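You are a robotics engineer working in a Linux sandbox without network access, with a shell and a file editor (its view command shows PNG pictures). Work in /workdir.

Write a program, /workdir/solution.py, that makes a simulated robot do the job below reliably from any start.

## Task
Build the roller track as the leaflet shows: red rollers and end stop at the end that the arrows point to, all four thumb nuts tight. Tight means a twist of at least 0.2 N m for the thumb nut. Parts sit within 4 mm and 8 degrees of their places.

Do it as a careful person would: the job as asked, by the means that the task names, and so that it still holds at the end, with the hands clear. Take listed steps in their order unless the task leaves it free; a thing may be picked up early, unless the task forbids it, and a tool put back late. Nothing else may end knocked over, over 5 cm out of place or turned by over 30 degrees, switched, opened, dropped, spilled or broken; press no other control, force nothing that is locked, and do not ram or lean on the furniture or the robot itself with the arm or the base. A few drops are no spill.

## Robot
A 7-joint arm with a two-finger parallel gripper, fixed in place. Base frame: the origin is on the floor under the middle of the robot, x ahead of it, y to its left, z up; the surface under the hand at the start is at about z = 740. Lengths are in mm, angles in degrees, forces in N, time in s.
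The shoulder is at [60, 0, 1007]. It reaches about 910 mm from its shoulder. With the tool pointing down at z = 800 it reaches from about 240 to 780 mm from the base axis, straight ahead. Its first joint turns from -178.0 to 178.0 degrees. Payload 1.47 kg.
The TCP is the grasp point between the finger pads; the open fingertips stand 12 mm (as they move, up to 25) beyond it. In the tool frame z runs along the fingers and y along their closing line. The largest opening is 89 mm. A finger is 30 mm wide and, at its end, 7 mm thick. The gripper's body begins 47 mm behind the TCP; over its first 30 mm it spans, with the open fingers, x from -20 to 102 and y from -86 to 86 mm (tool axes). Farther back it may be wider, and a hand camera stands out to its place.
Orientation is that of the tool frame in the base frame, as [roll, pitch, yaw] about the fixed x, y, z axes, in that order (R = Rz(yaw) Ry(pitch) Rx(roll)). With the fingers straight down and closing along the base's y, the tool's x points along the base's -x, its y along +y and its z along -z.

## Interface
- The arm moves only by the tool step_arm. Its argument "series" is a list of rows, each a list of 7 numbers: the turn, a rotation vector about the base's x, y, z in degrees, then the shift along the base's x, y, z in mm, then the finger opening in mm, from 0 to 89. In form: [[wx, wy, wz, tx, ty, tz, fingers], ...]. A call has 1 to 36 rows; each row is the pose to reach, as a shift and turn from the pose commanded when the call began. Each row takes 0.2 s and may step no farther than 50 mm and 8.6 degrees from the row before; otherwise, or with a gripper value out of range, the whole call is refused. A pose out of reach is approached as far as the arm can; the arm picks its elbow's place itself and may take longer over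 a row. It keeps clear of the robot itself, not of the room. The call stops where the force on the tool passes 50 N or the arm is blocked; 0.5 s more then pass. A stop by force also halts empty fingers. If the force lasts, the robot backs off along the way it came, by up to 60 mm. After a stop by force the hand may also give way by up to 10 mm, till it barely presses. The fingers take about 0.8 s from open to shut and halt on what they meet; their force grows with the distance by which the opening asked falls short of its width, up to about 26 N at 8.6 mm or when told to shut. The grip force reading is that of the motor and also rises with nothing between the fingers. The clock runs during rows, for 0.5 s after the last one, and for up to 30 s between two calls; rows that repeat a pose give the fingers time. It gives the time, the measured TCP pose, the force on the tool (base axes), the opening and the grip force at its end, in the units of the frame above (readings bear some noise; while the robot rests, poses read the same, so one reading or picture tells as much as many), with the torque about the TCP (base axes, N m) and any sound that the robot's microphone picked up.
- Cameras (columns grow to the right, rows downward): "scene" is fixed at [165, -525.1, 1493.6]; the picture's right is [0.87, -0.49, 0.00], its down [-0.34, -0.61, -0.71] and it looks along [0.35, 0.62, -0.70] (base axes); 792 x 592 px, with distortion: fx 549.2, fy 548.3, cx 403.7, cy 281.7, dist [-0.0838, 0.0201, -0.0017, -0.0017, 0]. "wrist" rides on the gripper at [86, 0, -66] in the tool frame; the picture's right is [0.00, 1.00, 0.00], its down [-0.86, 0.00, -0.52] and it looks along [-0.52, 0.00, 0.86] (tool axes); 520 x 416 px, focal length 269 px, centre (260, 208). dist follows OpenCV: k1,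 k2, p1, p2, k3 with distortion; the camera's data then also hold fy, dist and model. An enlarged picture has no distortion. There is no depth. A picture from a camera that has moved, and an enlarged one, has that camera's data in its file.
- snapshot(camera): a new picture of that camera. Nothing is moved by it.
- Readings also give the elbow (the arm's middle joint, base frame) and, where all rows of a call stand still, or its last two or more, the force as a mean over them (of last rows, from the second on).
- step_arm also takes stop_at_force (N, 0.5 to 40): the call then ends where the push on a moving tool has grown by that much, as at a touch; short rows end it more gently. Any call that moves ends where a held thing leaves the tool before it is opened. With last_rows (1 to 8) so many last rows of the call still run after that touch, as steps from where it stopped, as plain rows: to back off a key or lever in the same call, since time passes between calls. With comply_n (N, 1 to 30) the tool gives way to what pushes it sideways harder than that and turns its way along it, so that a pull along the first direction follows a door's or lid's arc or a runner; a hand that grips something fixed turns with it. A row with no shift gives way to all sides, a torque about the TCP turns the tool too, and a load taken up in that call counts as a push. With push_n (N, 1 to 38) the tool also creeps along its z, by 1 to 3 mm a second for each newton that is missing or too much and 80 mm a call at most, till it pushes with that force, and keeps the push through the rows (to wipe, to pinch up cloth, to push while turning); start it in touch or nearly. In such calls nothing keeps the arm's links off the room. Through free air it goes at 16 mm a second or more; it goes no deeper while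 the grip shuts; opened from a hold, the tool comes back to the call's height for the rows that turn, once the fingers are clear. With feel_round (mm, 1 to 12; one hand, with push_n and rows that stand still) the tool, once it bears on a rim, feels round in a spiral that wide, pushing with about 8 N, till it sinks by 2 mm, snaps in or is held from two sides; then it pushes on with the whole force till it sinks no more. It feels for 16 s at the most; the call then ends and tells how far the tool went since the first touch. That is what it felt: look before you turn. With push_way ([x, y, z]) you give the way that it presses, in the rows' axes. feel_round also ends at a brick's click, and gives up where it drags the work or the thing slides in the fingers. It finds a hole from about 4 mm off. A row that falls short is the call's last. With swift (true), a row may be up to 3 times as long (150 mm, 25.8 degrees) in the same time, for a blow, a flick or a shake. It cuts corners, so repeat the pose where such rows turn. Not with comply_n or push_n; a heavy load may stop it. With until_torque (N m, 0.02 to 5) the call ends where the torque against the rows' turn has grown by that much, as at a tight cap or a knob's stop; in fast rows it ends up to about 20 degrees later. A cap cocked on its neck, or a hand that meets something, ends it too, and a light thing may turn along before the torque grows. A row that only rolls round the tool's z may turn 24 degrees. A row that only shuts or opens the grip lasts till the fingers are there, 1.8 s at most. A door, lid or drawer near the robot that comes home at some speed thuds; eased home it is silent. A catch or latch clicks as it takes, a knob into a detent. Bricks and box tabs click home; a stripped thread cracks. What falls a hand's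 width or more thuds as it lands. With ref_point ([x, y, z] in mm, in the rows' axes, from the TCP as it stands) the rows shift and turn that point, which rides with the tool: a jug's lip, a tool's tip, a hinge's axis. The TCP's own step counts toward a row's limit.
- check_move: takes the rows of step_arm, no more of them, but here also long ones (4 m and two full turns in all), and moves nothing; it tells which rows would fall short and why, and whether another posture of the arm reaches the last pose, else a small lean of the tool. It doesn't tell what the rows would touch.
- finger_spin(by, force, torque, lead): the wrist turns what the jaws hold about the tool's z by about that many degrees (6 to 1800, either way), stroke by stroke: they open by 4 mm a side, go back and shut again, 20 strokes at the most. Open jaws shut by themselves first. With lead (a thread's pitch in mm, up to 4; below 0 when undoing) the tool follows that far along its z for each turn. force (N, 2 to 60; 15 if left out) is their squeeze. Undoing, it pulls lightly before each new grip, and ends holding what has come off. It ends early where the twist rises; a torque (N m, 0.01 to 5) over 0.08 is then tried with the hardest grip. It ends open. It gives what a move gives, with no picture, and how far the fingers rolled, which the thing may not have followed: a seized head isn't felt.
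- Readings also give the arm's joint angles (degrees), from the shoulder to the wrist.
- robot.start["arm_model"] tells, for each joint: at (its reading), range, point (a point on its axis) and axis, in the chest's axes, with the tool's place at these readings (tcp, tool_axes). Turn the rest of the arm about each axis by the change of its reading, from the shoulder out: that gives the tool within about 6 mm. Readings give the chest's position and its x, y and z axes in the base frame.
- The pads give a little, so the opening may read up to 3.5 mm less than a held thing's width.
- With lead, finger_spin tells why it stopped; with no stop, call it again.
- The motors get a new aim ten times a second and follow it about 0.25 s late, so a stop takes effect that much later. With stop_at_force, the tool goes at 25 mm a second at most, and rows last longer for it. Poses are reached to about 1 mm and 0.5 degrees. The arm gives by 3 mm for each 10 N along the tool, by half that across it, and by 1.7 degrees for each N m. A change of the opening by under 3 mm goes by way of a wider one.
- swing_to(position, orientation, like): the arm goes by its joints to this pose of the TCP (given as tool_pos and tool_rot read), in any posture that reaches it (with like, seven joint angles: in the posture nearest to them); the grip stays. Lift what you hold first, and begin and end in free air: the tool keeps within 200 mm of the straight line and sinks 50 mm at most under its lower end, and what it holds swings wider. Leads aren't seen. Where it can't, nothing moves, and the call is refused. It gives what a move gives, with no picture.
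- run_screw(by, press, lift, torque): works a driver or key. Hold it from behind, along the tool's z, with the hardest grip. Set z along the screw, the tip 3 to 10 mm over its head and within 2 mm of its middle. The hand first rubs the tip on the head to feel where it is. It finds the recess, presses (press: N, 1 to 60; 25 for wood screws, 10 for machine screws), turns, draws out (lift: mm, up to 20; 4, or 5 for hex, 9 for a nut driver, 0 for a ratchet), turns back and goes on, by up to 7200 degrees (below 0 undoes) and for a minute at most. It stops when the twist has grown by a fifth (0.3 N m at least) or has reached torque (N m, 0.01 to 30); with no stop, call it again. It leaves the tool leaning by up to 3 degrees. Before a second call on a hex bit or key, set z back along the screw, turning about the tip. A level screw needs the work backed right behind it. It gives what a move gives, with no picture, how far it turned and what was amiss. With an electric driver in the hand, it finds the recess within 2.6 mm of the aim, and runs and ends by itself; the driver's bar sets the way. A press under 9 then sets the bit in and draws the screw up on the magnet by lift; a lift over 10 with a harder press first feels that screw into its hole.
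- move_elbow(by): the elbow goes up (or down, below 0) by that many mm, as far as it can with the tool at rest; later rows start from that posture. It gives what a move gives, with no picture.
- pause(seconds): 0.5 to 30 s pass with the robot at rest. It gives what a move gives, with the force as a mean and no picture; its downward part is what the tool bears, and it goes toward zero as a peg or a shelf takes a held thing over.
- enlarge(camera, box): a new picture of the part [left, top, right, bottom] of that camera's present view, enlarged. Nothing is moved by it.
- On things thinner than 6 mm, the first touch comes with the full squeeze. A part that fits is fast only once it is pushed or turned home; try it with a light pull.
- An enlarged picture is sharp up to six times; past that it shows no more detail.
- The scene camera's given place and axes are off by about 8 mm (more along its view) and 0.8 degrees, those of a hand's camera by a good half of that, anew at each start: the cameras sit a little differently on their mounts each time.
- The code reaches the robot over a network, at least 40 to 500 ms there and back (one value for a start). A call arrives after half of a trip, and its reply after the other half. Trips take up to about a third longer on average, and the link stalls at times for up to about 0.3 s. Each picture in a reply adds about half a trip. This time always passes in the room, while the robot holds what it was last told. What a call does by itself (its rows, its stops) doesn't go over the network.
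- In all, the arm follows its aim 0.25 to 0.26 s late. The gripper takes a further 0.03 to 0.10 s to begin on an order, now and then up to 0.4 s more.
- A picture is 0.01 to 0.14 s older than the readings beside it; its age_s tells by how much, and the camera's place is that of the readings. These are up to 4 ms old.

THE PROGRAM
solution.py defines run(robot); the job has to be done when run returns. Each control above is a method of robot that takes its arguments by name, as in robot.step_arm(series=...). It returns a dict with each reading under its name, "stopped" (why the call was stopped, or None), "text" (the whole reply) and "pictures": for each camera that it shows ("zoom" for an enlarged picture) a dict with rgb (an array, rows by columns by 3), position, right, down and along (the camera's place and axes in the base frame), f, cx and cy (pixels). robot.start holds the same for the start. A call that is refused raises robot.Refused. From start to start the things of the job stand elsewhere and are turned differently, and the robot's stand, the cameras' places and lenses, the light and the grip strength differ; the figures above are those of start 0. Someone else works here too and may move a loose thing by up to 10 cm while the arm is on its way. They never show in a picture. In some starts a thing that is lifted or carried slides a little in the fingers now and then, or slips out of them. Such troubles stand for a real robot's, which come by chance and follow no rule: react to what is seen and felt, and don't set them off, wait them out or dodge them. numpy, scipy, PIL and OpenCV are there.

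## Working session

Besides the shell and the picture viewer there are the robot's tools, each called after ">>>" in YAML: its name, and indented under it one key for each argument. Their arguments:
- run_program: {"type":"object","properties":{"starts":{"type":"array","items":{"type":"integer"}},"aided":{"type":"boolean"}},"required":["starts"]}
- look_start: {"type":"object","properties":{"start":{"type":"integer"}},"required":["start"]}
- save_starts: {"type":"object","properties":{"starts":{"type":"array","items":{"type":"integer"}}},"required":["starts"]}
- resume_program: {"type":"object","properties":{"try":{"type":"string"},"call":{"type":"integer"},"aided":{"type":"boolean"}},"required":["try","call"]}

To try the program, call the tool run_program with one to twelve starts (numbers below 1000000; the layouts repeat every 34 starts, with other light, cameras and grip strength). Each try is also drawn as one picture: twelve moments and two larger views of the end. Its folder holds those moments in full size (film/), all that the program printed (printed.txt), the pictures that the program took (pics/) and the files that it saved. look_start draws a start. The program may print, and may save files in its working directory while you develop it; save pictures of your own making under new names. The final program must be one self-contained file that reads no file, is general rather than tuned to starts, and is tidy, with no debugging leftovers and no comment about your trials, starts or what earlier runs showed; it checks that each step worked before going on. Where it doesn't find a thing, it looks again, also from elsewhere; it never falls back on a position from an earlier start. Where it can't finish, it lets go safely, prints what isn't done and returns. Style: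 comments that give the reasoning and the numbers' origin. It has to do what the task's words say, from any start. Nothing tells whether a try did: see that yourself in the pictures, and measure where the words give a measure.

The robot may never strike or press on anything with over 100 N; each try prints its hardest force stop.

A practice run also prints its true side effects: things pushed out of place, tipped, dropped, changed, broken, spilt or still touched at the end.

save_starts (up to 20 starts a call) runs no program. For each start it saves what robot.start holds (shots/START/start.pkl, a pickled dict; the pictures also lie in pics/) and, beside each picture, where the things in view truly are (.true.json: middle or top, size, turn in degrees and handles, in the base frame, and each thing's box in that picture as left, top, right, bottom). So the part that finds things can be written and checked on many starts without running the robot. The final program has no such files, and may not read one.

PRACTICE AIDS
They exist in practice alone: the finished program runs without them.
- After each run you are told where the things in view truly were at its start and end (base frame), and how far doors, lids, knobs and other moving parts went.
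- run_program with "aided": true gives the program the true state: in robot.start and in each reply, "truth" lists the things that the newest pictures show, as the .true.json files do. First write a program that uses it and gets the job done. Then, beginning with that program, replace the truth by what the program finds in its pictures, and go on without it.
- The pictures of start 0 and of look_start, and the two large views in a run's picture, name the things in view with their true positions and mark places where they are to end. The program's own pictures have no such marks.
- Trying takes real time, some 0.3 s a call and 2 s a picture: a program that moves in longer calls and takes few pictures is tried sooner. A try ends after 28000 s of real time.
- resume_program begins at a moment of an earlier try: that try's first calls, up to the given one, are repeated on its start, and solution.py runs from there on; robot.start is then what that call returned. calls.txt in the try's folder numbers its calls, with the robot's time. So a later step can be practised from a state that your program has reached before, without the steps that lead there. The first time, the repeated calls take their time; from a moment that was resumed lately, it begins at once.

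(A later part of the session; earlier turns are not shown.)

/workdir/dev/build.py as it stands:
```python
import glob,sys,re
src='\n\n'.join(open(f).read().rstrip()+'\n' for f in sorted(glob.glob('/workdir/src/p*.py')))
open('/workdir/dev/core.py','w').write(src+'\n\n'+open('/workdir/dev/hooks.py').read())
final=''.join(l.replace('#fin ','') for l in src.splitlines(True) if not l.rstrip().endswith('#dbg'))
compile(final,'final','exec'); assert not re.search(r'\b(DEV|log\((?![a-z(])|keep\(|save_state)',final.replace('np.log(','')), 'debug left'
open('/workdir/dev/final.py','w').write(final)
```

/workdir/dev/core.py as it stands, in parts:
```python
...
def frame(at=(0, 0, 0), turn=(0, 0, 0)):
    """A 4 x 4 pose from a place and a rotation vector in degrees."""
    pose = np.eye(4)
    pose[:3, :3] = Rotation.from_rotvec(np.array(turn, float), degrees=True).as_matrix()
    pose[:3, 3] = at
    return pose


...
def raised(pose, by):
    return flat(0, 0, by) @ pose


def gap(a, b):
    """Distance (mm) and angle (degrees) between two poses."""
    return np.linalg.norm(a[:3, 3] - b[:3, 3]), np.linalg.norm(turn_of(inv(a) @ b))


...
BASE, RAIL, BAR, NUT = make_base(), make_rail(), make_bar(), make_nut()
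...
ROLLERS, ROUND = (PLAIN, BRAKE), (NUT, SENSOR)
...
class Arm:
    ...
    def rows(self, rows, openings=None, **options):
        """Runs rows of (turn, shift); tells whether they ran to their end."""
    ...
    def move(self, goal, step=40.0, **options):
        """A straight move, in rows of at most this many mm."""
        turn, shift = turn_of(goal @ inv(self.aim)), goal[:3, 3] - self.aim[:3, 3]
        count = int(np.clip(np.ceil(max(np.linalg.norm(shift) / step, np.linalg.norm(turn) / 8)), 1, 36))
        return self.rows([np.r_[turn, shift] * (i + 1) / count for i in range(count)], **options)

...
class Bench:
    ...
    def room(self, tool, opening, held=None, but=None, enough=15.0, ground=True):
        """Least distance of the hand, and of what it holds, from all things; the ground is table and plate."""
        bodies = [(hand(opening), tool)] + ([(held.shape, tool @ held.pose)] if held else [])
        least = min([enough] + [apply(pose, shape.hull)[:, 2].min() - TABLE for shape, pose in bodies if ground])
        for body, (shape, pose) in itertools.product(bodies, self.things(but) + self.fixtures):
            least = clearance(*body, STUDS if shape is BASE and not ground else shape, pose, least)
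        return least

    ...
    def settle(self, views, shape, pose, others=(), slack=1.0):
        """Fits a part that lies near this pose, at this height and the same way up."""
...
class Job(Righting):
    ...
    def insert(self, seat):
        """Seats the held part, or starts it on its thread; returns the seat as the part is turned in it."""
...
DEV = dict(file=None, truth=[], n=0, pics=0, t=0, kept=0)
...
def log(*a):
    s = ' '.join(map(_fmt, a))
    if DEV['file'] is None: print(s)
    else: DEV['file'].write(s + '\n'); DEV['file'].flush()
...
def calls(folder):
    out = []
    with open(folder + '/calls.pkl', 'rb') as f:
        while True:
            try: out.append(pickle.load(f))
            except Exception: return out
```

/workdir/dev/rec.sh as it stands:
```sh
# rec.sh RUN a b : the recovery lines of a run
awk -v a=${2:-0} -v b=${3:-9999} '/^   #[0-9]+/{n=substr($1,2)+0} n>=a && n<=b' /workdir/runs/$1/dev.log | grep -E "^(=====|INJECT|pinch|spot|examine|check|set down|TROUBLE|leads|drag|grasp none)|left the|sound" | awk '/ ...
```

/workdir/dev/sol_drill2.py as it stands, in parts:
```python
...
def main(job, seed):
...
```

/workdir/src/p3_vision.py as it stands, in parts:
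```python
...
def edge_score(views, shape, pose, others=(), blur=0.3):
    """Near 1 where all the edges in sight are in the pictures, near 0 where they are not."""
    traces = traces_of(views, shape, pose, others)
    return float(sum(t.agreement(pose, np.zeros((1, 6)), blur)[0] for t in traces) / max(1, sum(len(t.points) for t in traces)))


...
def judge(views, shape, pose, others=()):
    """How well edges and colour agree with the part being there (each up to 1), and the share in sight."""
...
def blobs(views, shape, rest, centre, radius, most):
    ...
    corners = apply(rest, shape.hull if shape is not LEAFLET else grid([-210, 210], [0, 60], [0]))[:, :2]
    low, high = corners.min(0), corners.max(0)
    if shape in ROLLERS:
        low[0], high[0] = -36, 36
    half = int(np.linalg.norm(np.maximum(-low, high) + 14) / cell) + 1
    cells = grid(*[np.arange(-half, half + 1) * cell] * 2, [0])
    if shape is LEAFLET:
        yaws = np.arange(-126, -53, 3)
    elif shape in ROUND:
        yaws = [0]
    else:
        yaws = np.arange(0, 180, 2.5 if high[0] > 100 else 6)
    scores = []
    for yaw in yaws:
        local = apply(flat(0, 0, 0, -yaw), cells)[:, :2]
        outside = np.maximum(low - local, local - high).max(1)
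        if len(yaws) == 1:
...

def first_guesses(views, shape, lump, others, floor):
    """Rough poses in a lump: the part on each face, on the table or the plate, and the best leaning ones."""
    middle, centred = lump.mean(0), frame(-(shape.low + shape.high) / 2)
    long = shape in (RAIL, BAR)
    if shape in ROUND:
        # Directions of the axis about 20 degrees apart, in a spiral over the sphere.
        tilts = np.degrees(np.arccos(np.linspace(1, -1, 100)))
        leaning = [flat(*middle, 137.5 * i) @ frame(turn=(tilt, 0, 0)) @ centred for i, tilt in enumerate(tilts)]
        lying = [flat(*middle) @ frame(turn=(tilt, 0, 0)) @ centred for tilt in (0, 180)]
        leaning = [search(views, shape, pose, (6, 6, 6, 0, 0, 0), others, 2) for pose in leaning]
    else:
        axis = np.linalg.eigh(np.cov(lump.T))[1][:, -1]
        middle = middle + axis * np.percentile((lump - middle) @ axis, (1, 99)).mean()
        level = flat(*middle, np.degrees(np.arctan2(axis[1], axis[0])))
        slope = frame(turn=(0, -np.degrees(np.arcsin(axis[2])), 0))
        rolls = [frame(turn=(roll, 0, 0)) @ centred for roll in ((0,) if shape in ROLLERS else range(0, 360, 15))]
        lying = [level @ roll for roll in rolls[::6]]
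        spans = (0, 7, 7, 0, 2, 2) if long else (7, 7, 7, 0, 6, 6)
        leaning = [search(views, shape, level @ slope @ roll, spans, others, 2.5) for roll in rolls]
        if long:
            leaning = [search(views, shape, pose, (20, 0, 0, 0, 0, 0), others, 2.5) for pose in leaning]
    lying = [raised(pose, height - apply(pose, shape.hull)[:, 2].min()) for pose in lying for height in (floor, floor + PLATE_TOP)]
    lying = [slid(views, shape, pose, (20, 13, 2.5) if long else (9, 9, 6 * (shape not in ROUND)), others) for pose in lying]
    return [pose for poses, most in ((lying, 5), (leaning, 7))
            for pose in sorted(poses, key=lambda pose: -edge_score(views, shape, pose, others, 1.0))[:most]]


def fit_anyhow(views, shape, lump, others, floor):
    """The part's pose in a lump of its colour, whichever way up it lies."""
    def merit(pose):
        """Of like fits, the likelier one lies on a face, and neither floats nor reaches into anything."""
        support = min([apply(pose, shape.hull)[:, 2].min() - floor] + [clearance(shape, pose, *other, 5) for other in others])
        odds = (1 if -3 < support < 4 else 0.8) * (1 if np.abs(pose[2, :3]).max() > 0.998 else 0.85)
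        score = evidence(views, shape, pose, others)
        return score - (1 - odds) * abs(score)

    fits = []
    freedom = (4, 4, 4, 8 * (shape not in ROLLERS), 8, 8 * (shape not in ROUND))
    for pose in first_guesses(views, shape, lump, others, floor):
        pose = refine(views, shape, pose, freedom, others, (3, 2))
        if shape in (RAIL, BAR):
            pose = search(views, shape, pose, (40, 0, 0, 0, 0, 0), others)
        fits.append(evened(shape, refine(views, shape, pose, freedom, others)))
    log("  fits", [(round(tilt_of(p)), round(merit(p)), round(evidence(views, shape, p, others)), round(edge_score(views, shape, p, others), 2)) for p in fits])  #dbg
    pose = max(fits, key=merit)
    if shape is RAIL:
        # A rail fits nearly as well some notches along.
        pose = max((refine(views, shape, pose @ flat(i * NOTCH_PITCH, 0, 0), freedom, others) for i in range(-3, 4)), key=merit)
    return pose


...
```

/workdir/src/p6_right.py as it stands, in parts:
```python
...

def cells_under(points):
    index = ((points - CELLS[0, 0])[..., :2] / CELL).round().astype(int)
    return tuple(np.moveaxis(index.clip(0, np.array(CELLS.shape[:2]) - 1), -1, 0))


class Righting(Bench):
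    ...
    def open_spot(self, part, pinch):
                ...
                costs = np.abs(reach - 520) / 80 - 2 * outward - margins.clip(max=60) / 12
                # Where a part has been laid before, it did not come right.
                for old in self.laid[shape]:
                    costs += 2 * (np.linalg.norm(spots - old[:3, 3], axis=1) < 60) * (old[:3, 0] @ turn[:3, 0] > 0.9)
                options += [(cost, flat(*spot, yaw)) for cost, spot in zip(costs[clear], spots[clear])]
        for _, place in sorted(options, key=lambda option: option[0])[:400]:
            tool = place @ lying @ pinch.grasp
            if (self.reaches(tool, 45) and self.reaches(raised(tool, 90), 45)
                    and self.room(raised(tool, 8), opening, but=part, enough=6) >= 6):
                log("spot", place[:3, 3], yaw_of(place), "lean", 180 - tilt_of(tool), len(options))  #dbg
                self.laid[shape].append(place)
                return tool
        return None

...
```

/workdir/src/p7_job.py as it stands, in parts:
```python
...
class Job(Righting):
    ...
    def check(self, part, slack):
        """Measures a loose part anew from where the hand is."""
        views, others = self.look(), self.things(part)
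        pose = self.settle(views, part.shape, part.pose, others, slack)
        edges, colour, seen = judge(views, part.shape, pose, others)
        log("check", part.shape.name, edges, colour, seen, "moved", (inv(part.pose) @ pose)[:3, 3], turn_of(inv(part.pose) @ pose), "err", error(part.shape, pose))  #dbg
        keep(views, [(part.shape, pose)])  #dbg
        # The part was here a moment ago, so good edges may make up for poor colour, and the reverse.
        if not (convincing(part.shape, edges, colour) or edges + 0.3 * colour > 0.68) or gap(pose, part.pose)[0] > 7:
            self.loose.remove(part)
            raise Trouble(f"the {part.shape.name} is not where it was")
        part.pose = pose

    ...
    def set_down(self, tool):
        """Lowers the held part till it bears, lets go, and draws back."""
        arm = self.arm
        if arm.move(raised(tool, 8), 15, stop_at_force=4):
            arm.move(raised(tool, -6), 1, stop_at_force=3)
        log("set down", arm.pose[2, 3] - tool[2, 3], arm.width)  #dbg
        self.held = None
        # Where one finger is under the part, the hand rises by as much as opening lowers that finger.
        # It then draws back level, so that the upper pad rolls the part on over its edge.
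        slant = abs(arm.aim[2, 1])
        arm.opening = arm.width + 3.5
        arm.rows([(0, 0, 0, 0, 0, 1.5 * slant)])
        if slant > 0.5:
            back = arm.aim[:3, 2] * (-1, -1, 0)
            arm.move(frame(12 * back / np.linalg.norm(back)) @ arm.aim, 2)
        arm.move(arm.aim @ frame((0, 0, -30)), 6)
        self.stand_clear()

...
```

```bash
cd /workdir && python3 - <<'E'
import re
def sub(f,a,b):
    s=open(f).read(); assert s.count(a)==1,(f,a,s.count(a)); open(f,'w').write(s.replace(a,b))
sub('src/p6_right.py','''def cells_under(points):''','''def drawn_back(tool):
    """Where the hand goes first when it has let go: with one finger under the part, level and back."""
    back = tool[:3, 2] * (-1, -1, 0)
    return frame(12 * back / np.linalg.norm(back)) @ tool if abs(tool[2, 1]) > 0.5 else tool


def cells_under(points):''')
sub('src/p6_right.py','''                    and self.room(raised(tool, 8), opening, but=part, enough=6) >= 6):''',
'''                    and self.room(raised(tool, 8), opening, but=part, enough=6) >= 6
                    and all(self.room(pose, opening, but=part, enough=3, ground=False) >= 3 for pose in (tool, drawn_back(tool)))):''')
sub('src/p7_job.py','''        slant = abs(arm.aim[2, 1])
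        arm.opening = arm.width + 3.5
        arm.rows([(0, 0, 0, 0, 0, 1.5 * slant)])
        if slant > 0.5:
            back = arm.aim[:3, 2] * (-1, -1, 0)
            arm.move(frame(12 * back / np.linalg.norm(back)) @ arm.aim, 2)
''','''        arm.opening = arm.width + 3.5
        arm.rows([(0, 0, 0, 0, 0, 1.5 * abs(arm.aim[2, 1]))])
        arm.move(drawn_back(arm.aim), 2)
''')
sub('src/p7_job.py','''        pose = self.settle(views, part.shape, part.pose, others, slack)
        edges, colour, seen = judge(views, part.shape, pose, others)
        log("check"''','''        # From near by a rail fits nearly as well a notch's width along, so a shift has to be clearly better.
        stayed, shifted = (self.settle(views, part.shape, part.pose, others, spans) for spans in (0, slack))
        gain = edge_score(views, part.shape, shifted, others) - edge_score(views, part.shape, stayed, others)
        pose = shifted if gain > 0.04 or gap(stayed, shifted)[0] < 4 else stayed
        edges, colour, seen = judge(views, part.shape, pose, others)
        log("  gain", gain, gap(stayed, shifted))  #dbg
        log("check"''')
E
python3 dev/build.py; cat dev/exam.py | head -30; ls runs/029_start9/*.pkl
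```

```text
import sys; sys.path.insert(0,'/workdir/dev')
from core import *
import core, glob
def cases(run, only=None):
    c=calls('/workdir/runs/'+run)
    for f in sorted(glob.glob('/workdir/runs/%s/state_*.pkl'%run)):
        n=int(f[-8:-4])
        if only and n not in only: continue
        job,extra=load_state(f,None)
        if extra is None: continue
        shape,spot,k=extra[:3]
        idx=[i for i in range(n+1) if c[i][0]=='enlarge'][-k:]
        views=[View(c[i][2]['pictures']['zoom'],88.7,job.eyes) for i in idx]
        DEV['truth']=sum([c[i-1][2].get('truth') or [] for i in idx],[])
        yield n,job,shape,spot,views
def tile(views,things,text,lump=None):
    ims=[]
    for v in views[:4]:
        im=draw(v,things,1.0)
        ims.append(cv2.resize(im,(390,312),interpolation=cv2.INTER_AREA))
    ims+=[ims[0]*0]*(4-len(ims)); im=np.hstack(ims); cv2.putText(im,text,(5,18),0,.55,(255,0,0),2); return im
if __name__=='__main__':
    rows=[]
    for a in sys.argv[1:]:
        run,*ns=a.split(':')
        for n,job,shape,spot,views in cases(run,[int(x) for x in ns]):
            t=time.time(); others=job.things()
            lump=cloud(views,shape,spot,TABLE,others+[(ARROWS,job.base)],job.over_table)
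            if len(lump)<20: print(run,n,shape.name,'nothing'); rows.append(tile(views,[],'%s:%d'%(run,n))); continue
            pose=evened(shape,fit_anyhow(views,shape,lump,others,TABLE))
runs/029_start9/calls.pkl
```

```bash
cd /workdir && cat dev/replay.py; cat > /tmp/rp.py <<'E'
import sys; sys.path.insert(0,'/workdir/dev')
import core; from core import *
import sol_drill2 as d
run,seed,upto=sys.argv[1],int(sys.argv[2]),int(sys.argv[3])
cs=calls('/workdir/runs/'+run)
class Fake:
    class Refused(Exception): pass
    start=cs[0][2]
    def __getattr__(s,name):
        def f(**k):
            DEV['n']+=1; n,_,r=cs[DEV['n']]
            if DEV['n']>upto: raise SystemExit
            assert n==name,(DEV['n'],n,name)
            if r.get('truth'): DEV['truth']=r['truth']
            return r
        return f
time.sleep=lambda s:None
DEV['nosave']=True
d.main(Job(Fake()),seed)
E
cd /tmp && head -c 60 /workdir/runs/029_start9/printed.txt; OMP_NUM_THREADS=1 python3 /tmp/rp.py 029_start9 $(cut -c5 /workdir/runs/029_start9/printed.txt) 52 2>&1 | grep -E "gain|check|Error|TROUB" | tail; OMP_NUM_THREADS=1 python3 /tmp/rp.py 029_start10 3 287 2>&1 | grep -E "gain|check|Error|TROUB" | tail -24
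```

```text
# replay.py FILE RUN : runs FILE against the recorded replies of RUN until they run out or differ
import sys,runpy,pickle,os,tempfile
g=runpy.run_path(sys.argv[1]); c=[]
with open('/workdir/runs/%s/calls.pkl'%sys.argv[2],'rb') as f:
    while True:
        try: c.append(pickle.load(f))
        except Exception: break
class R:
    start=c[0][2]; i=0
    class Refused(Exception): pass
    def __getattr__(s,name):
        def call(**k):
            R.i+=1
            if R.i>=len(c) or c[R.i][0]!=name: print('replay ends at',R.i,'of',len(c),name); os.system('tail -5 dev.log; ls'); os._exit(0)
            return c[R.i][2]
        return call
os.chdir(tempfile.mkdtemp()); g['run'](R())
set 1 T: the notched rail is not where it was T: stopped on   gain 0.00 (0.00 0.00)
check notched rail 0.82 0.97 0.83 moved [ 0.07  0.42 -0.06] [ 0.   -0.   -0.02] err [-0.7  0.4  0.1  0.1  0. ]
  gain -0.08 (10.43 0.05)
check notched rail 0.72 1.00 0.83 moved [-0.27 -0.11 -0.05] [-0.    0.02  0.  ] err [ 0.2  0.4  0.4  0.2 90. ]
  gain 0.00 (0.01 0.00)
check notched rail 0.80 0.98 0.81 moved [-0.42 -1.09 -0.05] [ 0.   -0.   -0.01] err [-0.4  0.2 -0.5  0.   0. ]
  gain 0.00 (0.15 0.02)
check notched rail 0.68 1.00 0.79 moved [ 0.62 -0.06 -0.11] [-0.    0.01  0.  ] err [ 0.4  0.3 -0.2 -0.2 90. ]
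  gain 0.00 (0.00 0.00)
check notched rail 0.54 0.98 0.81 moved [0.12 0.01 0.37] [-0.   -0.05  0.  ] err [ 0.1  0.3 -0.1  0.1 90. ]
  gain 0.00 (0.00 0.00)
check notched rail 0.69 1.00 0.81 moved [ 0.07 -0.19  0.09] [ 0.    0.   -0.04] err [ 0.3  0.1 -0.   0.2  0. ]
AssertionError: (114, 'step_arm', 'swing_to')
```

```bash
cd /workdir && cp dev/sol_slip.py solution.py
```

```text
(no output)
```

>>> run_program:
  starts: [170,171,173,175,176,178,179,180,181,182]
  aided: true

```text
start 170: the program ran to its end; ended at 1435 s after 718 calls; force stops 0; side effects: none; picture: runs/030_start170/film.png
truly, at the start (base frame, mm): track base middle [612.0, 96.0, 772.0], turned -87.0 degrees; notched rail middle [565.0, 324.0, 755.0], turned 2.0 degrees; guide bar middle [589.0, 420.0, 753.0], turned -1.0 degrees; notched rail middle [550.0, 369.0, 755.0], turned 0.0 degrees; guide bar middle [551.0, 488.0, 753.0], turned -1.0 degrees; plain roller middle [424.0, -263.0, 759.0], turned 15.0 degrees; plain roller middle [465.0, -252.0, 759.0], turned 15.0 degrees; plain roller middle [546.0, -231.0, 759.0], turned 15.0 degrees; plain roller middle [587.0, -220.0, 759.0], turned 15.0 degrees; plain roller middle [668.0, -199.0, 759.0], turned 15.0 degrees; plain roller middle [708.0, -188.0, 759.0], turned 15.0 degrees; brake roller middle [505.0, -242.0, 759.0], turned 15.0 degrees; brake roller middle [627.0, -210.0, 759.0], turned 15.0 degrees; end stop middle [385.0, -31.0, 750.0], turned -176.0 degrees; sensor bridge middle [458.0, -55.0, 765.0], turned 29.0 degrees; tray sensor middle [497.0, 264.0, 755.0], turned -83.0 degrees
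truly, at the end (base frame, mm): track base middle [612.0, 96.0, 772.0], turned -87.0 degrees; notched rail middle [659.0, 99.0, 765.0], turned -88.0 degrees; guide bar middle [659.0, 98.0, 793.0], turned 93.0 degrees; notched rail middle [565.0, 94.0, 765.0], turned -88.0 degrees; guide bar middle [565.0, 94.0, 793.0], turned -87.0 degrees; plain roller middle [607.0, 216.0, 771.0], turned 92.0 degrees; plain roller middle [607.0, 182.0, 771.0], turned -88.0 degrees; plain roller middle [609.0, 148.0, 771.0], turned 93.0 degrees; plain roller middle [610.0, 113.0, 771.0], turned 93.0 degrees; plain roller middle [612.0, 80.0, 771.0], turned 93.0 degrees; plain roller middle [614.0, 46.0, 771.0], turned 92.0 degrees; brake roller middle [617.0, -23.0, 771.0], turned 93.0 degrees; brake roller middle [615.0, 11.0, 771.0], turned 93.0 degrees; end stop middle [620.0, -52.0, 806.0], turned 93.0 degrees; sensor bridge middle [603.0, 245.0, 821.0], turned 92.0 degrees; tray sensor middle [604.0, 245.0, 850.0], turned 85.0 degrees
The roller track is built.

start 171: the program ran to its end; ended at 887 s after 518 calls; force stops 0; side effects: none; picture: runs/030_start171/film.png
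truly, at the start (base frame, mm): track base middle [708.0, -7.0, 772.0], turned -97.0 degrees; notched rail middle [669.0, 208.0, 755.0], turned -4.0 degrees; guide bar middle [615.0, 316.0, 753.0], turned 1.0 degrees; notched rail middle [637.0, 263.0, 755.0], turned -2.0 degrees; guide bar middle [638.0, 372.0, 753.0], turned 3.0 degrees; plain roller middle [499.0, -313.0, 759.0], turned 6.0 degrees; plain roller middle [541.0, -309.0, 759.0], turned 6.0 degrees; plain roller middle [625.0, -301.0, 759.0], turned 6.0 degrees; plain roller middle [667.0, -297.0, 759.0], turned 6.0 degrees; plain roller middle [750.0, -289.0, 759.0], turned 6.0 degrees; plain roller middle [792.0, -284.0, 759.0], turned 6.0 degrees; brake roller middle [583.0, -305.0, 759.0], turned 6.0 degrees; brake roller middle [708.0, -293.0, 759.0], turned 6.0 degrees; end stop middle [514.0, -140.0, 750.0], turned -165.0 degrees; sensor bridge middle [578.0, -99.0, 765.0], turned 0.0 degrees; tray sensor middle [491.0, 28.0, 755.0], turned -138.0 degrees
truly, at the end (base frame, mm): track base middle [708.0, -7.0, 772.0], turned -97.0 degrees; notched rail middle [669.0, 208.0, 755.0], turned -4.0 degrees; guide bar middle [615.0, 316.0, 753.0], turned 1.0 degrees; notched rail middle [673.0, 214.0, 785.0], turned -22.0 degrees; guide bar middle [638.0, 372.0, 753.0], turned 3.0 degrees; plain roller middle [499.0, -313.0, 759.0], turned 6.0 degrees; plain roller middle [541.0, -309.0, 759.0], turned 6.0 degrees; plain roller middle [625.0, -301.0, 759.0], turned 6.0 degrees; plain roller middle [667.0, -297.0, 759.0], turned 6.0 degrees; plain roller middle [750.0, -289.0, 759.0], turned 6.0 degrees; plain roller middle [792.0, -284.0, 759.0], turned 6.0 degrees; brake roller middle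 [583.0, -305.0, 759.0], turned 6.0 degrees; brake roller middle [708.0, -293.0, 759.0], turned 6.0 degrees; end stop middle [514.0, -140.0, 750.0], turned -165.0 degrees; sensor bridge middle [578.0, -99.0, 765.0], turned 0.0 degrees; tray sensor middle [491.0, 28.0, 755.0], turned -138.0 degrees
Not finished: no notched rail is to be found. Not mounted: 2 notched rail, 2 guide bar, 2 red roller, 6 plain roller, 1 end stop, 1 sensor bridge, 1 tray sensor, 4 thumb nut

start 173: the program ran to its end; ended at 1101 s after 675 calls; force stops 0; side effects: none; picture: runs/030_start173/film.png
truly, at the start (base frame, mm): track base middle [649.0, 136.0, 772.0], turned 100.0 degrees; notched rail middle [397.0, 323.0, 755.0], turned -90.0 degrees; guide bar middle [588.0, 422.0, 753.0], turned -4.0 degrees; notched rail middle [624.0, 359.0, 755.0], turned -4.0 degrees; guide bar middle [640.0, 505.0, 753.0], turned -1.0 degrees; plain roller middle [463.0, -204.0, 759.0], turned 9.0 degrees; plain roller middle [504.0, -197.0, 759.0], turned 9.0 degrees; plain roller middle [587.0, -183.0, 759.0], turned 9.0 degrees; plain roller middle [628.0, -177.0, 759.0], turned 9.0 degrees; plain roller middle [711.0, -163.0, 759.0], turned 9.0 degrees; plain roller middle [753.0, -157.0, 759.0], turned 9.0 degrees; brake roller middle [546.0, -190.0, 759.0], turned 9.0 degrees; brake roller middle [670.0, -170.0, 759.0], turned 9.0 degrees; end stop middle [433.0, 17.0, 750.0], turned 175.0 degrees; sensor bridge middle [482.0, 16.0, 765.0], turned -1.0 degrees; tray sensor middle [489.0, 115.0, 755.0], turned -147.0 degrees
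truly, at the end (base frame, mm): track base middle [648.0, 136.0, 772.0], turned 100.0 degrees; notched rail middle [695.0, 145.0, 765.0], turned -80.0 degrees; guide bar middle [695.0, 144.0, 793.0], turned -80.0 degrees; notched rail middle [602.0, 129.0, 765.0], turned -80.0 degrees; guide bar middle [602.0, 129.0, 793.0], turned -80.0 degrees; plain roller middle [669.0, 19.0, 771.0], turned -80.0 degrees; plain roller middle [662.0, 53.0, 771.0], turned 99.0 degrees; plain roller middle [656.0, 86.0, 771.0], turned 100.0 degrees; plain roller middle [650.0, 120.0, 771.0], turned 100.0 degrees; plain roller middle [646.0, 154.0, 771.0], turned 100.0 degrees; plain roller middle [640.0, 187.0, 771.0], turned 100.0 degrees; brake roller middle [629.0, 255.0, 771.0], turned 100.0 degrees; brake roller middle [634.0, 220.0, 771.0], turned 100.0 degrees; end stop middle [625.0, 283.0, 806.0], turned 99.0 degrees; sensor bridge middle [674.0, -10.0, 821.0], turned 100.0 degrees; tray sensor middle [674.0, -9.0, 850.0], turned 60.0 degrees
The roller track is built.

start 175: the program ran to its end; ended at 1920 s after 956 calls; force stops 0; side effects: none; picture: runs/030_start175/film.png
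truly, at the start (base frame, mm): track base middle [611.0, -66.0, 772.0], turned -88.0 degrees; notched rail middle [550.0, 170.0, 755.0], turned 0.0 degrees; guide bar middle [550.0, 268.0, 753.0], turned 0.0 degrees; notched rail middle [608.0, 220.0, 755.0], turned -5.0 degrees; guide bar middle [561.0, 341.0, 753.0], turned -169.0 degrees; plain roller middle [433.0, -408.0, 759.0], turned 9.0 degrees; plain roller middle [475.0, -402.0, 759.0], turned 9.0 degrees; plain roller middle [558.0, -389.0, 759.0], turned 9.0 degrees; plain roller middle [599.0, -382.0, 759.0], turned 9.0 degrees; plain roller middle [682.0, -369.0, 759.0], turned 9.0 degrees; plain roller middle [723.0, -363.0, 759.0], turned 9.0 degrees; brake roller middle [516.0, -395.0, 759.0], turned 9.0 degrees; brake roller middle [641.0, -376.0, 759.0], turned 9.0 degrees; end stop middle [392.0, -210.0, 750.0], turned 36.0 degrees; sensor bridge middle [493.0, -95.0, 765.0], turned -2.0 degrees; tray sensor middle [424.0, -75.0, 755.0], turned -114.0 degrees
truly, at the end (base frame, mm): track base middle [611.0, -66.0, 772.0], turned -88.0 degrees; notched rail middle [658.0, -64.0, 765.0], turned -88.0 degrees; guide bar middle [657.0, -64.0, 793.0], turned -88.0 degrees; notched rail middle [564.0, -67.0, 765.0], turned 92.0 degrees; guide bar middle [564.0, -67.0, 793.0], turned 92.0 degrees; plain roller middle [607.0, 54.0, 771.0], turned -88.0 degrees; plain roller middle [608.0, 19.0, 771.0], turned 92.0 degrees; plain roller middle [609.0, -15.0, 771.0], turned 92.0 degrees; plain roller middle [610.0, -48.0, 771.0], turned 92.0 degrees; plain roller middle [611.0, -82.0, 771.0], turned 92.0 degrees; plain roller middle [612.0, -117.0, 771.0], turned 92.0 degrees; brake roller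 middle [615.0, -184.0, 771.0], turned 92.0 degrees; brake roller middle [614.0, -151.0, 771.0], turned 92.0 degrees; end stop middle [615.0, -214.0, 806.0], turned 92.0 degrees; sensor bridge middle [606.0, 83.0, 821.0], turned 92.0 degrees; tray sensor middle [606.0, 83.0, 850.0], turned -15.0 degrees
The roller track is built.

start 176: the program ran to its end; ended at 1748 s after 857 calls; force stops 0; side effects: none; picture: runs/030_start176/film.png
truly, at the start (base frame, mm): track base middle [602.0, -65.0, 772.0], turned -95.0 degrees; notched rail middle [536.0, 158.0, 755.0], turned -3.0 degrees; guide bar middle [506.0, 362.0, 753.0], turned 1.0 degrees; notched rail middle [576.0, 223.0, 755.0], turned -3.0 degrees; guide bar middle [629.0, 292.0, 753.0], turned -176.0 degrees; plain roller middle [443.0, -367.0, 759.0], turned 7.0 degrees; plain roller middle [485.0, -362.0, 759.0], turned 7.0 degrees; plain roller middle [569.0, -352.0, 759.0], turned 7.0 degrees; plain roller middle [610.0, -347.0, 759.0], turned 7.0 degrees; plain roller middle [694.0, -337.0, 759.0], turned 7.0 degrees; plain roller middle [735.0, -333.0, 759.0], turned 7.0 degrees; brake roller middle [527.0, -357.0, 759.0], turned 7.0 degrees; brake roller middle [652.0, -342.0, 759.0], turned 7.0 degrees; end stop middle [446.0, -198.0, 750.0], turned -42.0 degrees; sensor bridge middle [470.0, -64.0, 765.0], turned 3.0 degrees; tray sensor middle [378.0, -24.0, 755.0], turned 47.0 degrees
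truly, at the end (base frame, mm): track base middle [602.0, -65.0, 772.0], turned -95.0 degrees; notched rail middle [649.0, -69.0, 765.0], turned -94.0 degrees; guide bar middle [648.0, -70.0, 793.0], turned -95.0 degrees; notched rail middle [556.0, -61.0, 765.0], turned 85.0 degrees; guide bar middle [555.0, -61.0, 793.0], turned 85.0 degrees; plain roller middle [613.0, 54.0, 771.0], turned -95.0 degrees; plain roller middle [609.0, 21.0, 771.0], turned 85.0 degrees; plain roller middle [607.0, -13.0, 771.0], turned 85.0 degrees; plain roller middle [604.0, -47.0, 771.0], turned 85.0 degrees; plain roller middle [601.0, -81.0, 771.0], turned 85.0 degrees; plain roller middle [598.0, -116.0, 771.0], turned 85.0 degrees; brake roller middle [593.0, -183.0, 771.0], turned 85.0 degrees; brake roller middle [596.0, -149.0, 771.0], turned 85.0 degrees; end stop middle [589.0, -213.0, 806.0], turned -95.0 degrees; sensor bridge middle [614.0, 82.0, 821.0], turned 85.0 degrees; tray sensor middle [614.0, 82.0, 850.0], turned -155.0 degrees
The roller track is built.

start 178: the program ran to its end; ended at 1192 s after 691 calls; force stops 0; side effects: none; picture: runs/030_start178/film.png
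truly, at the start (base frame, mm): track base middle [610.0, 106.0, 772.0], turned -83.0 degrees; notched rail middle [550.0, 320.0, 755.0], turned 0.0 degrees; guide bar middle [552.0, 420.0, 753.0], turned -1.0 degrees; notched rail middle [587.0, 366.0, 755.0], turned -5.0 degrees; guide bar middle [632.0, 472.0, 753.0], turned 4.0 degrees; plain roller middle [441.0, -195.0, 759.0], turned -14.0 degrees; plain roller middle [482.0, -206.0, 759.0], turned -14.0 degrees; plain roller middle [564.0, -226.0, 759.0], turned -14.0 degrees; plain roller middle [604.0, -236.0, 759.0], turned -14.0 degrees; plain roller middle [686.0, -256.0, 759.0], turned -14.0 degrees; plain roller middle [727.0, -267.0, 759.0], turned -14.0 degrees; brake roller middle [523.0, -216.0, 759.0], turned -14.0 degrees; brake roller middle [645.0, -246.0, 759.0], turned -14.0 degrees; end stop middle [360.0, 89.0, 750.0], turned 167.0 degrees; sensor bridge middle [460.0, -37.0, 765.0], turned -10.0 degrees; tray sensor middle [381.0, -79.0, 755.0], turned -90.0 degrees
truly, at the end (base frame, mm): track base middle [610.0, 106.0, 772.0], turned -83.0 degrees; notched rail middle [657.0, 111.0, 765.0], turned 97.0 degrees; guide bar middle [656.0, 112.0, 793.0], turned -83.0 degrees; notched rail middle [564.0, 102.0, 765.0], turned -83.0 degrees; guide bar middle [563.0, 101.0, 793.0], turned -83.0 degrees; plain roller middle [596.0, 224.0, 771.0], turned -84.0 degrees; plain roller middle [600.0, 190.0, 771.0], turned 96.0 degrees; plain roller middle [604.0, 157.0, 771.0], turned 96.0 degrees; plain roller middle [607.0, 124.0, 771.0], turned 96.0 degrees; plain roller middle [612.0, 89.0, 771.0], turned 96.0 degrees; plain roller middle [615.0, 56.0, 771.0], turned 96.0 degrees;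 brake roller middle [623.0, -12.0, 771.0], turned 96.0 degrees; brake roller middle [620.0, 22.0, 771.0], turned 96.0 degrees; end stop middle [627.0, -41.0, 806.0], turned 97.0 degrees; sensor bridge middle [593.0, 254.0, 821.0], turned 97.0 degrees; tray sensor middle [593.0, 255.0, 850.0], turned 93.0 degrees
The roller track is built.

start 179: the program ran to its end; ended at 1211 s after 696 calls; force stops 0; side effects: none; picture: runs/030_start179/film.png
truly, at the start (base frame, mm): track base middle [522.0, -113.0, 772.0], turned -91.0 degrees; notched rail middle [500.0, 120.0, 755.0], turned 0.0 degrees; guide bar middle [472.0, 229.0, 753.0], turned 0.0 degrees; notched rail middle [520.0, 172.0, 755.0], turned -5.0 degrees; guide bar middle [492.0, 288.0, 753.0], turned 171.0 degrees; plain roller middle [386.0, -453.0, 759.0], turned 11.0 degrees; plain roller middle [427.0, -445.0, 759.0], turned 11.0 degrees; plain roller middle [510.0, -428.0, 759.0], turned 11.0 degrees; plain roller middle [551.0, -420.0, 759.0], turned 11.0 degrees; plain roller middle [633.0, -404.0, 759.0], turned 11.0 degrees; plain roller middle [675.0, -396.0, 759.0], turned 11.0 degrees; brake roller middle [469.0, -436.0, 759.0], turned 11.0 degrees; brake roller middle [592.0, -412.0, 759.0], turned 11.0 degrees; end stop middle [330.0, -205.0, 750.0], turned -6.0 degrees; sensor bridge middle [390.0, -245.0, 765.0], turned 6.0 degrees; tray sensor middle [650.0, -184.0, 755.0], turned -176.0 degrees
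truly, at the end (base frame, mm): track base middle [522.0, -113.0, 772.0], turned -91.0 degrees; notched rail middle [570.0, -114.0, 765.0], turned -91.0 degrees; guide bar middle [569.0, -114.0, 793.0], turned -91.0 degrees; notched rail middle [476.0, -112.0, 765.0], turned -91.0 degrees; guide bar middle [475.0, -112.0, 793.0], turned 89.0 degrees; plain roller middle [525.0, 5.0, 771.0], turned -91.0 degrees; plain roller middle [524.0, -28.0, 771.0], turned 89.0 degrees; plain roller middle [524.0, -62.0, 771.0], turned 89.0 degrees; plain roller middle [523.0, -96.0, 771.0], turned 89.0 degrees; plain roller middle [522.0, -130.0, 771.0], turned 89.0 degrees; plain roller middle [522.0, -164.0, 771.0], turned 89.0 degrees; brake roller middle [520.0, -233.0, 771.0], turned 89.0 degrees; brake roller middle [521.0, -198.0, 771.0], turned 89.0 degrees; end stop middle [520.0, -262.0, 806.0], turned -91.0 degrees; sensor bridge middle [526.0, 34.0, 821.0], turned 89.0 degrees; tray sensor middle [526.0, 34.0, 850.0], turned -148.0 degrees
The roller track is built.

start 180: the program ran to its end; ended at 1349 s after 715 calls; force stops 0; side effects: none; picture: runs/030_start180/film.png
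truly, at the start (base frame, mm): track base middle [650.0, -50.0, 772.0], turned -90.0 degrees; notched rail middle [600.0, 170.0, 755.0], turned 0.0 degrees; guide bar middle [657.0, 260.0, 753.0], turned -3.0 degrees; notched rail middle [597.0, 215.0, 755.0], turned -1.0 degrees; guide bar middle [581.0, 321.0, 753.0], turned -7.0 degrees; plain roller middle [454.0, -308.0, 759.0], turned 1.0 degrees; plain roller middle [496.0, -307.0, 759.0], turned 1.0 degrees; plain roller middle [580.0, -306.0, 759.0], turned 1.0 degrees; plain roller middle [622.0, -305.0, 759.0], turned 1.0 degrees; plain roller middle [706.0, -304.0, 759.0], turned 1.0 degrees; plain roller middle [748.0, -303.0, 759.0], turned 1.0 degrees; brake roller middle [538.0, -307.0, 759.0], turned 1.0 degrees; brake roller middle [664.0, -305.0, 759.0], turned 1.0 degrees; end stop middle [419.0, -152.0, 750.0], turned -1.0 degrees; sensor bridge middle [516.0, -149.0, 765.0], turned -32.0 degrees; tray sensor middle [763.0, -16.0, 755.0], turned 58.0 degrees
truly, at the end (base frame, mm): track base middle [649.0, -50.0, 772.0], turned -90.0 degrees; notched rail middle [697.0, -50.0, 765.0], turned -90.0 degrees; guide bar middle [602.0, -50.0, 793.0], turned -90.0 degrees; notched rail middle [602.0, -50.0, 765.0], turned -90.0 degrees; guide bar middle [696.0, -50.0, 793.0], turned -90.0 degrees; plain roller middle [649.0, 69.0, 771.0], turned -90.0 degrees; plain roller middle [650.0, 35.0, 771.0], turned 90.0 degrees; plain roller middle [650.0, 2.0, 771.0], turned 90.0 degrees; plain roller middle [649.0, -33.0, 771.0], turned 90.0 degrees; plain roller middle [649.0, -66.0, 771.0], turned 90.0 degrees; plain roller middle [650.0, -101.0, 771.0], turned 90.0 degrees; brake roller middle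 [649.0, -169.0, 771.0], turned 90.0 degrees; brake roller middle [649.0, -135.0, 771.0], turned 90.0 degrees; end stop middle [649.0, -199.0, 806.0], turned -90.0 degrees; sensor bridge middle [650.0, 99.0, 821.0], turned 90.0 degrees; tray sensor middle [650.0, 99.0, 850.0], turned -80.0 degrees
The roller track is built.

start 181: the program ran to its end; ended at 1493 s after 747 calls; force stops 0; side effects: none; picture: runs/030_start181/film.png
truly, at the start (base frame, mm): track base middle [714.0, -42.0, 772.0], turned -94.0 degrees; notched rail middle [646.0, 170.0, 755.0], turned 3.0 degrees; guide bar middle [684.0, 272.0, 753.0], turned -174.0 degrees; notched rail middle [663.0, 214.0, 755.0], turned 0.0 degrees; guide bar middle [633.0, 362.0, 753.0], turned 2.0 degrees; plain roller middle [514.0, -375.0, 759.0], turned 0.0 degrees; plain roller middle [556.0, -375.0, 759.0], turned 0.0 degrees; plain roller middle [640.0, -374.0, 759.0], turned 0.0 degrees; plain roller middle [682.0, -374.0, 759.0], turned 0.0 degrees; plain roller middle [766.0, -373.0, 759.0], turned 0.0 degrees; plain roller middle [808.0, -373.0, 759.0], turned 0.0 degrees; brake roller middle [598.0, -374.0, 759.0], turned 0.0 degrees; brake roller middle [724.0, -374.0, 759.0], turned 0.0 degrees; end stop middle [486.0, -184.0, 750.0], turned 2.0 degrees; sensor bridge middle [550.0, -161.0, 765.0], turned 167.0 degrees; tray sensor middle [560.0, 21.0, 755.0], turned 91.0 degrees
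truly, at the end (base frame, mm): track base middle [714.0, -42.0, 772.0], turned -94.0 degrees; notched rail middle [762.0, -45.0, 765.0], turned -94.0 degrees; guide bar middle [666.0, -38.0, 793.0], turned 86.0 degrees; notched rail middle [668.0, -38.0, 765.0], turned -94.0 degrees; guide bar middle [760.0, -45.0, 793.0], turned 86.0 degrees; plain roller middle [723.0, 77.0, 771.0], turned -94.0 degrees; plain roller middle [720.0, 44.0, 771.0], turned 86.0 degrees; plain roller middle [717.0, 9.0, 771.0], turned 86.0 degrees; plain roller middle [715.0, -25.0, 771.0], turned 86.0 degrees; plain roller middle [712.0, -58.0, 771.0], turned 86.0 degrees; plain roller middle [710.0, -93.0, 771.0], turned 86.0 degrees; brake roller middle [705.0, -160.0, 771.0], turned 86.0 degrees; brake roller middle [708.0, -127.0, 771.0], turned 86.0 degrees; end stop middle [703.0, -190.0, 806.0], turned 86.0 degrees; sensor bridge middle [725.0, 106.0, 821.0], turned -94.0 degrees; tray sensor middle [725.0, 106.0, 850.0], turned 101.0 degrees
The roller track is built.

start 182: the program ran to its end; ended at 1444 s after 775 calls; force stops 0; side effects: none; picture: runs/030_start182/film.png
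truly, at the start (base frame, mm): track base middle [731.0, 16.0, 772.0], turned -99.0 degrees; notched rail middle [649.0, 226.0, 755.0], turned 0.0 degrees; guide bar middle [638.0, 367.0, 753.0], turned 4.0 degrees; notched rail middle [642.0, 312.0, 755.0], turned 178.0 degrees; guide bar middle [659.0, 417.0, 753.0], turned 1.0 degrees; plain roller middle [500.0, -235.0, 759.0], turned 0.0 degrees; plain roller middle [542.0, -235.0, 759.0], turned 0.0 degrees; plain roller middle [626.0, -235.0, 759.0], turned 0.0 degrees; plain roller middle [668.0, -235.0, 759.0], turned 0.0 degrees; plain roller middle [752.0, -235.0, 759.0], turned 0.0 degrees; plain roller middle [794.0, -235.0, 759.0], turned 0.0 degrees; brake roller middle [584.0, -235.0, 759.0], turned 0.0 degrees; brake roller middle [710.0, -235.0, 759.0], turned 0.0 degrees; end stop middle [532.0, -59.0, 750.0], turned 54.0 degrees; sensor bridge middle [701.0, -337.0, 765.0], turned -113.0 degrees; tray sensor middle [580.0, 36.0, 755.0], turned -40.0 degrees
truly, at the end (base frame, mm): track base middle [707.0, 16.0, 772.0], turned -99.0 degrees; notched rail middle [661.0, 23.0, 765.0], turned -99.0 degrees; guide bar middle [753.0, 9.0, 793.0], turned 81.0 degrees; notched rail middle [754.0, 9.0, 765.0], turned 81.0 degrees; guide bar middle [661.0, 23.0, 793.0], turned -99.0 degrees; plain roller middle [726.0, 134.0, 771.0], turned 81.0 degrees; plain roller middle [721.0, 100.0, 771.0], turned 81.0 degrees; plain roller middle [715.0, 66.0, 771.0], turned 81.0 degrees; plain roller middle [709.0, 33.0, 771.0], turned 81.0 degrees; plain roller middle [704.0, 0.0, 771.0], turned 81.0 degrees; plain roller middle [699.0, -35.0, 771.0], turned 81.0 degrees; brake roller middle [689.0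, -102.0, 771.0], turned -99.0 degrees; brake roller middle [694.0, -68.0, 771.0], turned 81.0 degrees; end stop middle [685.0, -131.0, 806.0], turned -99.0 degrees; sensor bridge middle [730.0, 163.0, 821.0], turned -99.0 degrees; tray sensor middle [730.0, 163.0, 850.0], turned -34.0 degrees
The roller track is built.
```

```bash
cd /workdir; bash dev/rec.sh 030_start171 0 200 190 | head -60; grep -n "confirm\|fits" runs/030_start171/dev.log | head -30 | cut -c1-230; python3 dev/exam.py 030_start171 2>&1 | head -5
```

```text
INJECT notched rail 0.25 [680.01 203.16 855.33] in base [-205.38  -51.21  115.12] 29
TROUBLE stopped on the way 31
leads notched rail [[675.0, 208.0], [671.0, 220.0]]
examine notched rail [675.14 208.13 765.  ] 4 21142 0.21 0.73 [667.59 200.45 739.25] 0.67 [-1.3 -7.7 -0.8 -6.1  0. ]
leads notched rail []
leads notched rail []
leads notched rail []
TROUBLE no notched rail is to be found 73
leads notched rail [[675.0, 208.0], [670.0, 220.0]]
examine notched rail [674.89 208.44 765.  ] 4 21064 0.18 0.63 [671.97 222.65 767.43] 176.95 [  3.6  15.2  -2.4 -12.1   0. ]
leads notched rail []
leads notched rail []
leads notched rail []
TROUBLE no notched rail is to be found 113
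leads notched rail [[665.0, 209.0], [669.0, 221.0]]
examine notched rail [664.76 209.25 765.  ] 4 20898 0.24 0.80 [673.21 215.42 768.4 ] 13.85 [-0.9 -2.  -2.1  5.4  0. ]
leads notched rail []
leads notched rail []
leads notched rail []
TROUBLE no notched rail is to be found 153
leads notched rail [[674.0, 208.0], [672.0, 219.0]]
examine notched rail [674.31 208.46 765.  ] 4 20412 0.17 0.71 [667.76 198.84 770.67] 178.36 [-1.  -8.8  0.8 -7.4  0. ]
leads notched rail []
leads notched rail []
leads notched rail []
TROUBLE no notched rail is to be found 193
leads notched rail [[674.0, 209.0], [671.0, 219.0]]
103:  confirm thumb nut 0.81 1.00 1.00 (0.24 0.00)
104:  confirm thumb nut 0.75 1.00 1.00 (0.29 0.00)
105:  confirm thumb nut 0.76 1.00 1.00 (0.25 0.00)
106:  confirm thumb nut 0.83 0.97 1.00 (0.21 0.00)
107:  confirm end stop 0.78 0.98 1.00 (0.33 0.11)
108:  confirm guide bar 0.82 1.00 1.00 (0.24 0.00)
109:  confirm sensor bridge 0.68 1.00 1.00 (0.15 0.16)
110:  confirm notched rail 0.47 0.89 1.00 (0.16 0.05)
111:  confirm guide bar 0.85 1.00 1.00 (0.26 0.01)
112:  confirm tray sensor 0.62 0.93 1.00 (0.28 0.00)
113:  confirm plain roller 0.42 1.00 1.00 (0.35 0.58)
114:  confirm plain roller 0.44 0.99 1.00 (0.53 0.16)
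115:  confirm plain roller 0.38 1.00 1.00 (0.38 0.13)
116:  confirm red roller 0.40 1.00 1.00 (0.75 0.04)
117:  confirm plain roller 0.38 1.00 1.00 (0.36 0.19)
118:  confirm red roller 0.37 1.00 1.00 (0.27 0.29)
119:  confirm plain roller 0.42 1.00 1.00 (0.44 0.09)
120:  confirm plain roller 0.39 1.00 1.00 (0.72 1.67)
130:  fits [(1, -118, -118, 0.2), (91, -183, -153, 0.16), (179, -121, -121, 0.17), (89, -156, -156, 0.16), (90, -153, -153, 0.15), (120, -159, -138, 0.17), (111, -166, -126, 0.18), (105, -205, -155, 0.15), (120, -217, -165, 0.14),
163:  confirm thumb nut 0.81 1.00 1.00 (0.29 0.00)
164:  confirm thumb nut 0.77 1.00 1.00 (0.14 0.00)
165:  confirm thumb nut 0.77 1.00 1.00 (0.26 0.00)
166:  confirm thumb nut 0.83 1.00 1.00 (0.13 0.00)
167:  confirm end stop 0.78 0.97 1.00 (0.25 0.06)
168:  confirm guide bar 0.83 0.99 1.00 (0.19 0.03)
169:  confirm sensor bridge 0.72 1.00 1.00 (0.23 0.18)
170:  confirm guide bar 0.85 1.00 1.00 (0.25 0.01)
171:  confirm tray sensor 0.64 0.93 1.00 (0.32 0.00)
172:  confirm plain roller 0.42 1.00 1.00 (0.35 0.64)
173:  confirm plain roller 0.46 0.99 1.00 (0.40 0.53)
  fits [(1, -118, -118, 0.2), (91, -183, -153, 0.16), (179, -121, -121, 0.17), (89, -156, -156, 0.16), (90, -153, -153, 0.15), (120, -159, -138, 0.17), (111, -166, -126, 0.18), (105, -205, -155, 0.15), (120, -217, -165, 0.14), (149, -151, -114, 0.18), (177, -158, -132, 0.15), (133, -221, -168, 0.13)]
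030_start171 52 notched rail 21142 (0.21 0.73 1.00) [667.59 200.45 739.25] tilt 0.67 [-1.3 -7.7 -0.8 -6.1  0. ] 10.0s
  fits [(1, -142, -142, 0.18), (178, -125, -104, 0.18), (92, -159, -159, 0.15), (92, -176, -147, 0.16), (91, -206, -172, 0.13), (100, -157, -136, 0.17), (117, -148, -129, 0.18), (91, -149, -124, 0.17), (104, -207, -157, 0.15), (127, -218, -166, 0.14), (82, -223, -169, 0.15), (29, -181, -137, 0.18)]
030_start171 92 notched rail 21064 (0.18 0.63 1.00) [671.97 222.65 767.43] tilt 176.95 [  3.6  15.2  -2.4 -12.1   0. ] 8.3s
  fits [(90, -129, -129, 0.19), (1, -137, -137, 0.19), (87, -206, -172, 0.15), (179, -121, -121, 0.17), (91, -222, -185, 0.13), (104, -189, -143, 0.17), (117, -153, -133, 0.18), (14, -122, -93, 0.22), (105, -212, -160, 0.15), (2, -195, -163, 0.16), (120, -221, -167, 0.14), (29, -218, -165, 0.16)]
```

View /workdir/runs/030_start171/fit/0052.jpg

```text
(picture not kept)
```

```bash
cd /workdir && python3 - <<'E'
def sub(f,a,b):
    s=open(f).read(); assert s.count(a)==1,(f,a,s.count(a)); open(f,'w').write(s.replace(a,b))
s=open('src/p3_vision.py').read()
i=s.index('def first_guesses'); j=s.index('def fit_anyhow')
new='''def strands(lump, radius):
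    """The two straight strands of this radius that fill a lump best, where it is more than one part."""
    random = np.random.default_rng(0)
    some = random.choice(lump, 1500)
    a, b = random.choice(some, (2, 600))
    ways = (b - a) / (np.linalg.norm(b - a, axis=1, keepdims=True) + 1e-9)
    near = np.linalg.norm(np.cross(some - a[:, None], ways[:, None]), axis=2) < radius
    first = near[near.sum(1).argmax()]
    second = near[(near & ~first).sum(1).argmax()]
    return [some[first], some[second]] if (second & ~first).mean() > 0.2 else []


def first_guesses(views, shape, lump, others, floor):
    """Rough poses in a lump: the part on each face, on the table or the plate, and the best leaning ones."""
    middle, centred = lump.mean(0), frame(-(shape.low + shape.high) / 2)
    long = shape in (RAIL, BAR)
'''
old=s[i:j]
k=old.index("    if shape in ROUND:")
s=s[:i]+new+old[k:]+s[j:]
open('src/p3_vision.py','w').write(s)
sub('src/p3_vision.py','''    for pose in first_guesses(views, shape, lump, others, floor):
''','''    # The two rails, or the two bars, may lie across each other in one lump.
    lumps = [lump] + (strands(lump, 0.6 * shape.high[2]) if shape in (RAIL, BAR) else [])
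    log("  lumps", [len(l) for l in lumps])  #dbg
    for pose in [pose for lump in lumps for pose in first_guesses(views, shape, lump, others, floor)]:
''')
E
python3 dev/build.py; OMP_NUM_THREADS=1 python3 dev/exam.py 030_start171:52:92:132:172 2>&1 | cut -c1-900
```

```text
  lumps [21142]
  fits [(1, -118, -118, 0.2), (91, -183, -153, 0.16), (179, -121, -121, 0.17), (89, -156, -156, 0.16), (90, -153, -153, 0.15), (120, -159, -138, 0.17), (111, -166, -126, 0.18), (105, -205, -155, 0.15), (120, -217, -165, 0.14), (149, -151, -114, 0.18), (177, -158, -132, 0.15), (133, -221, -168, 0.13)]
030_start171 52 notched rail 21142 (0.21 0.73 1.00) [667.59 200.45 739.25] tilt 0.67 [-1.3 -7.7 -0.8 -6.1  0. ] 8.4s
  lumps [21064]
  fits [(1, -142, -142, 0.18), (178, -125, -104, 0.18), (92, -159, -159, 0.15), (92, -176, -147, 0.16), (91, -206, -172, 0.13), (100, -157, -136, 0.17), (117, -148, -129, 0.18), (91, -149, -124, 0.17), (104, -207, -157, 0.15), (127, -218, -166, 0.14), (82, -223, -169, 0.15), (29, -181, -137, 0.18)]
030_start171 92 notched rail 21064 (0.18 0.63 1.00) [671.97 222.65 767.43] tilt 176.95 [  3.6  15.2  -2.4 -12.1   0. ] 8.0s
  lumps [20900]
  fits [(90, -129, -129, 0.19), (1, -137, -137, 0.19), (87, -206, -172, 0.15), (179, -121, -121, 0.17), (91, -222, -185, 0.13), (104, -189, -143, 0.17), (117, -153, -133, 0.18), (14, -122, -93, 0.22), (105, -212, -160, 0.15), (2, -195, -163, 0.16), (120, -221, -167, 0.14), (29, -218, -165, 0.16)]
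030_start171 132 notched rail 20900 (0.17 0.72 1.00) [667.58 199.05 770.18] tilt 179.23 [-1.3 -8.8  0.3 -7.1  0. ] 8.5s
  lumps [20412]
  fits [(90, -140, -140, 0.17), (88, -221, -184, 0.14), (3, -138, -138, 0.19), (178, -123, -123, 0.17), (91, -218, -182, 0.13), (106, -184, -139, 0.17), (117, -154, -134, 0.18), (92, -148, -123, 0.19), (109, -192, -145, 0.17), (123, -223, -169, 0.13), (150, -162, -122, 0.17), (15, -172, -130, 0.19)]
030_start171 172 notched rail 20412 (0.17 0.71 1.00) [667.76 198.84 770.67] tilt 178.36 [-1.  -8.8  0.8 -7.4  0. ] 8.0s
```

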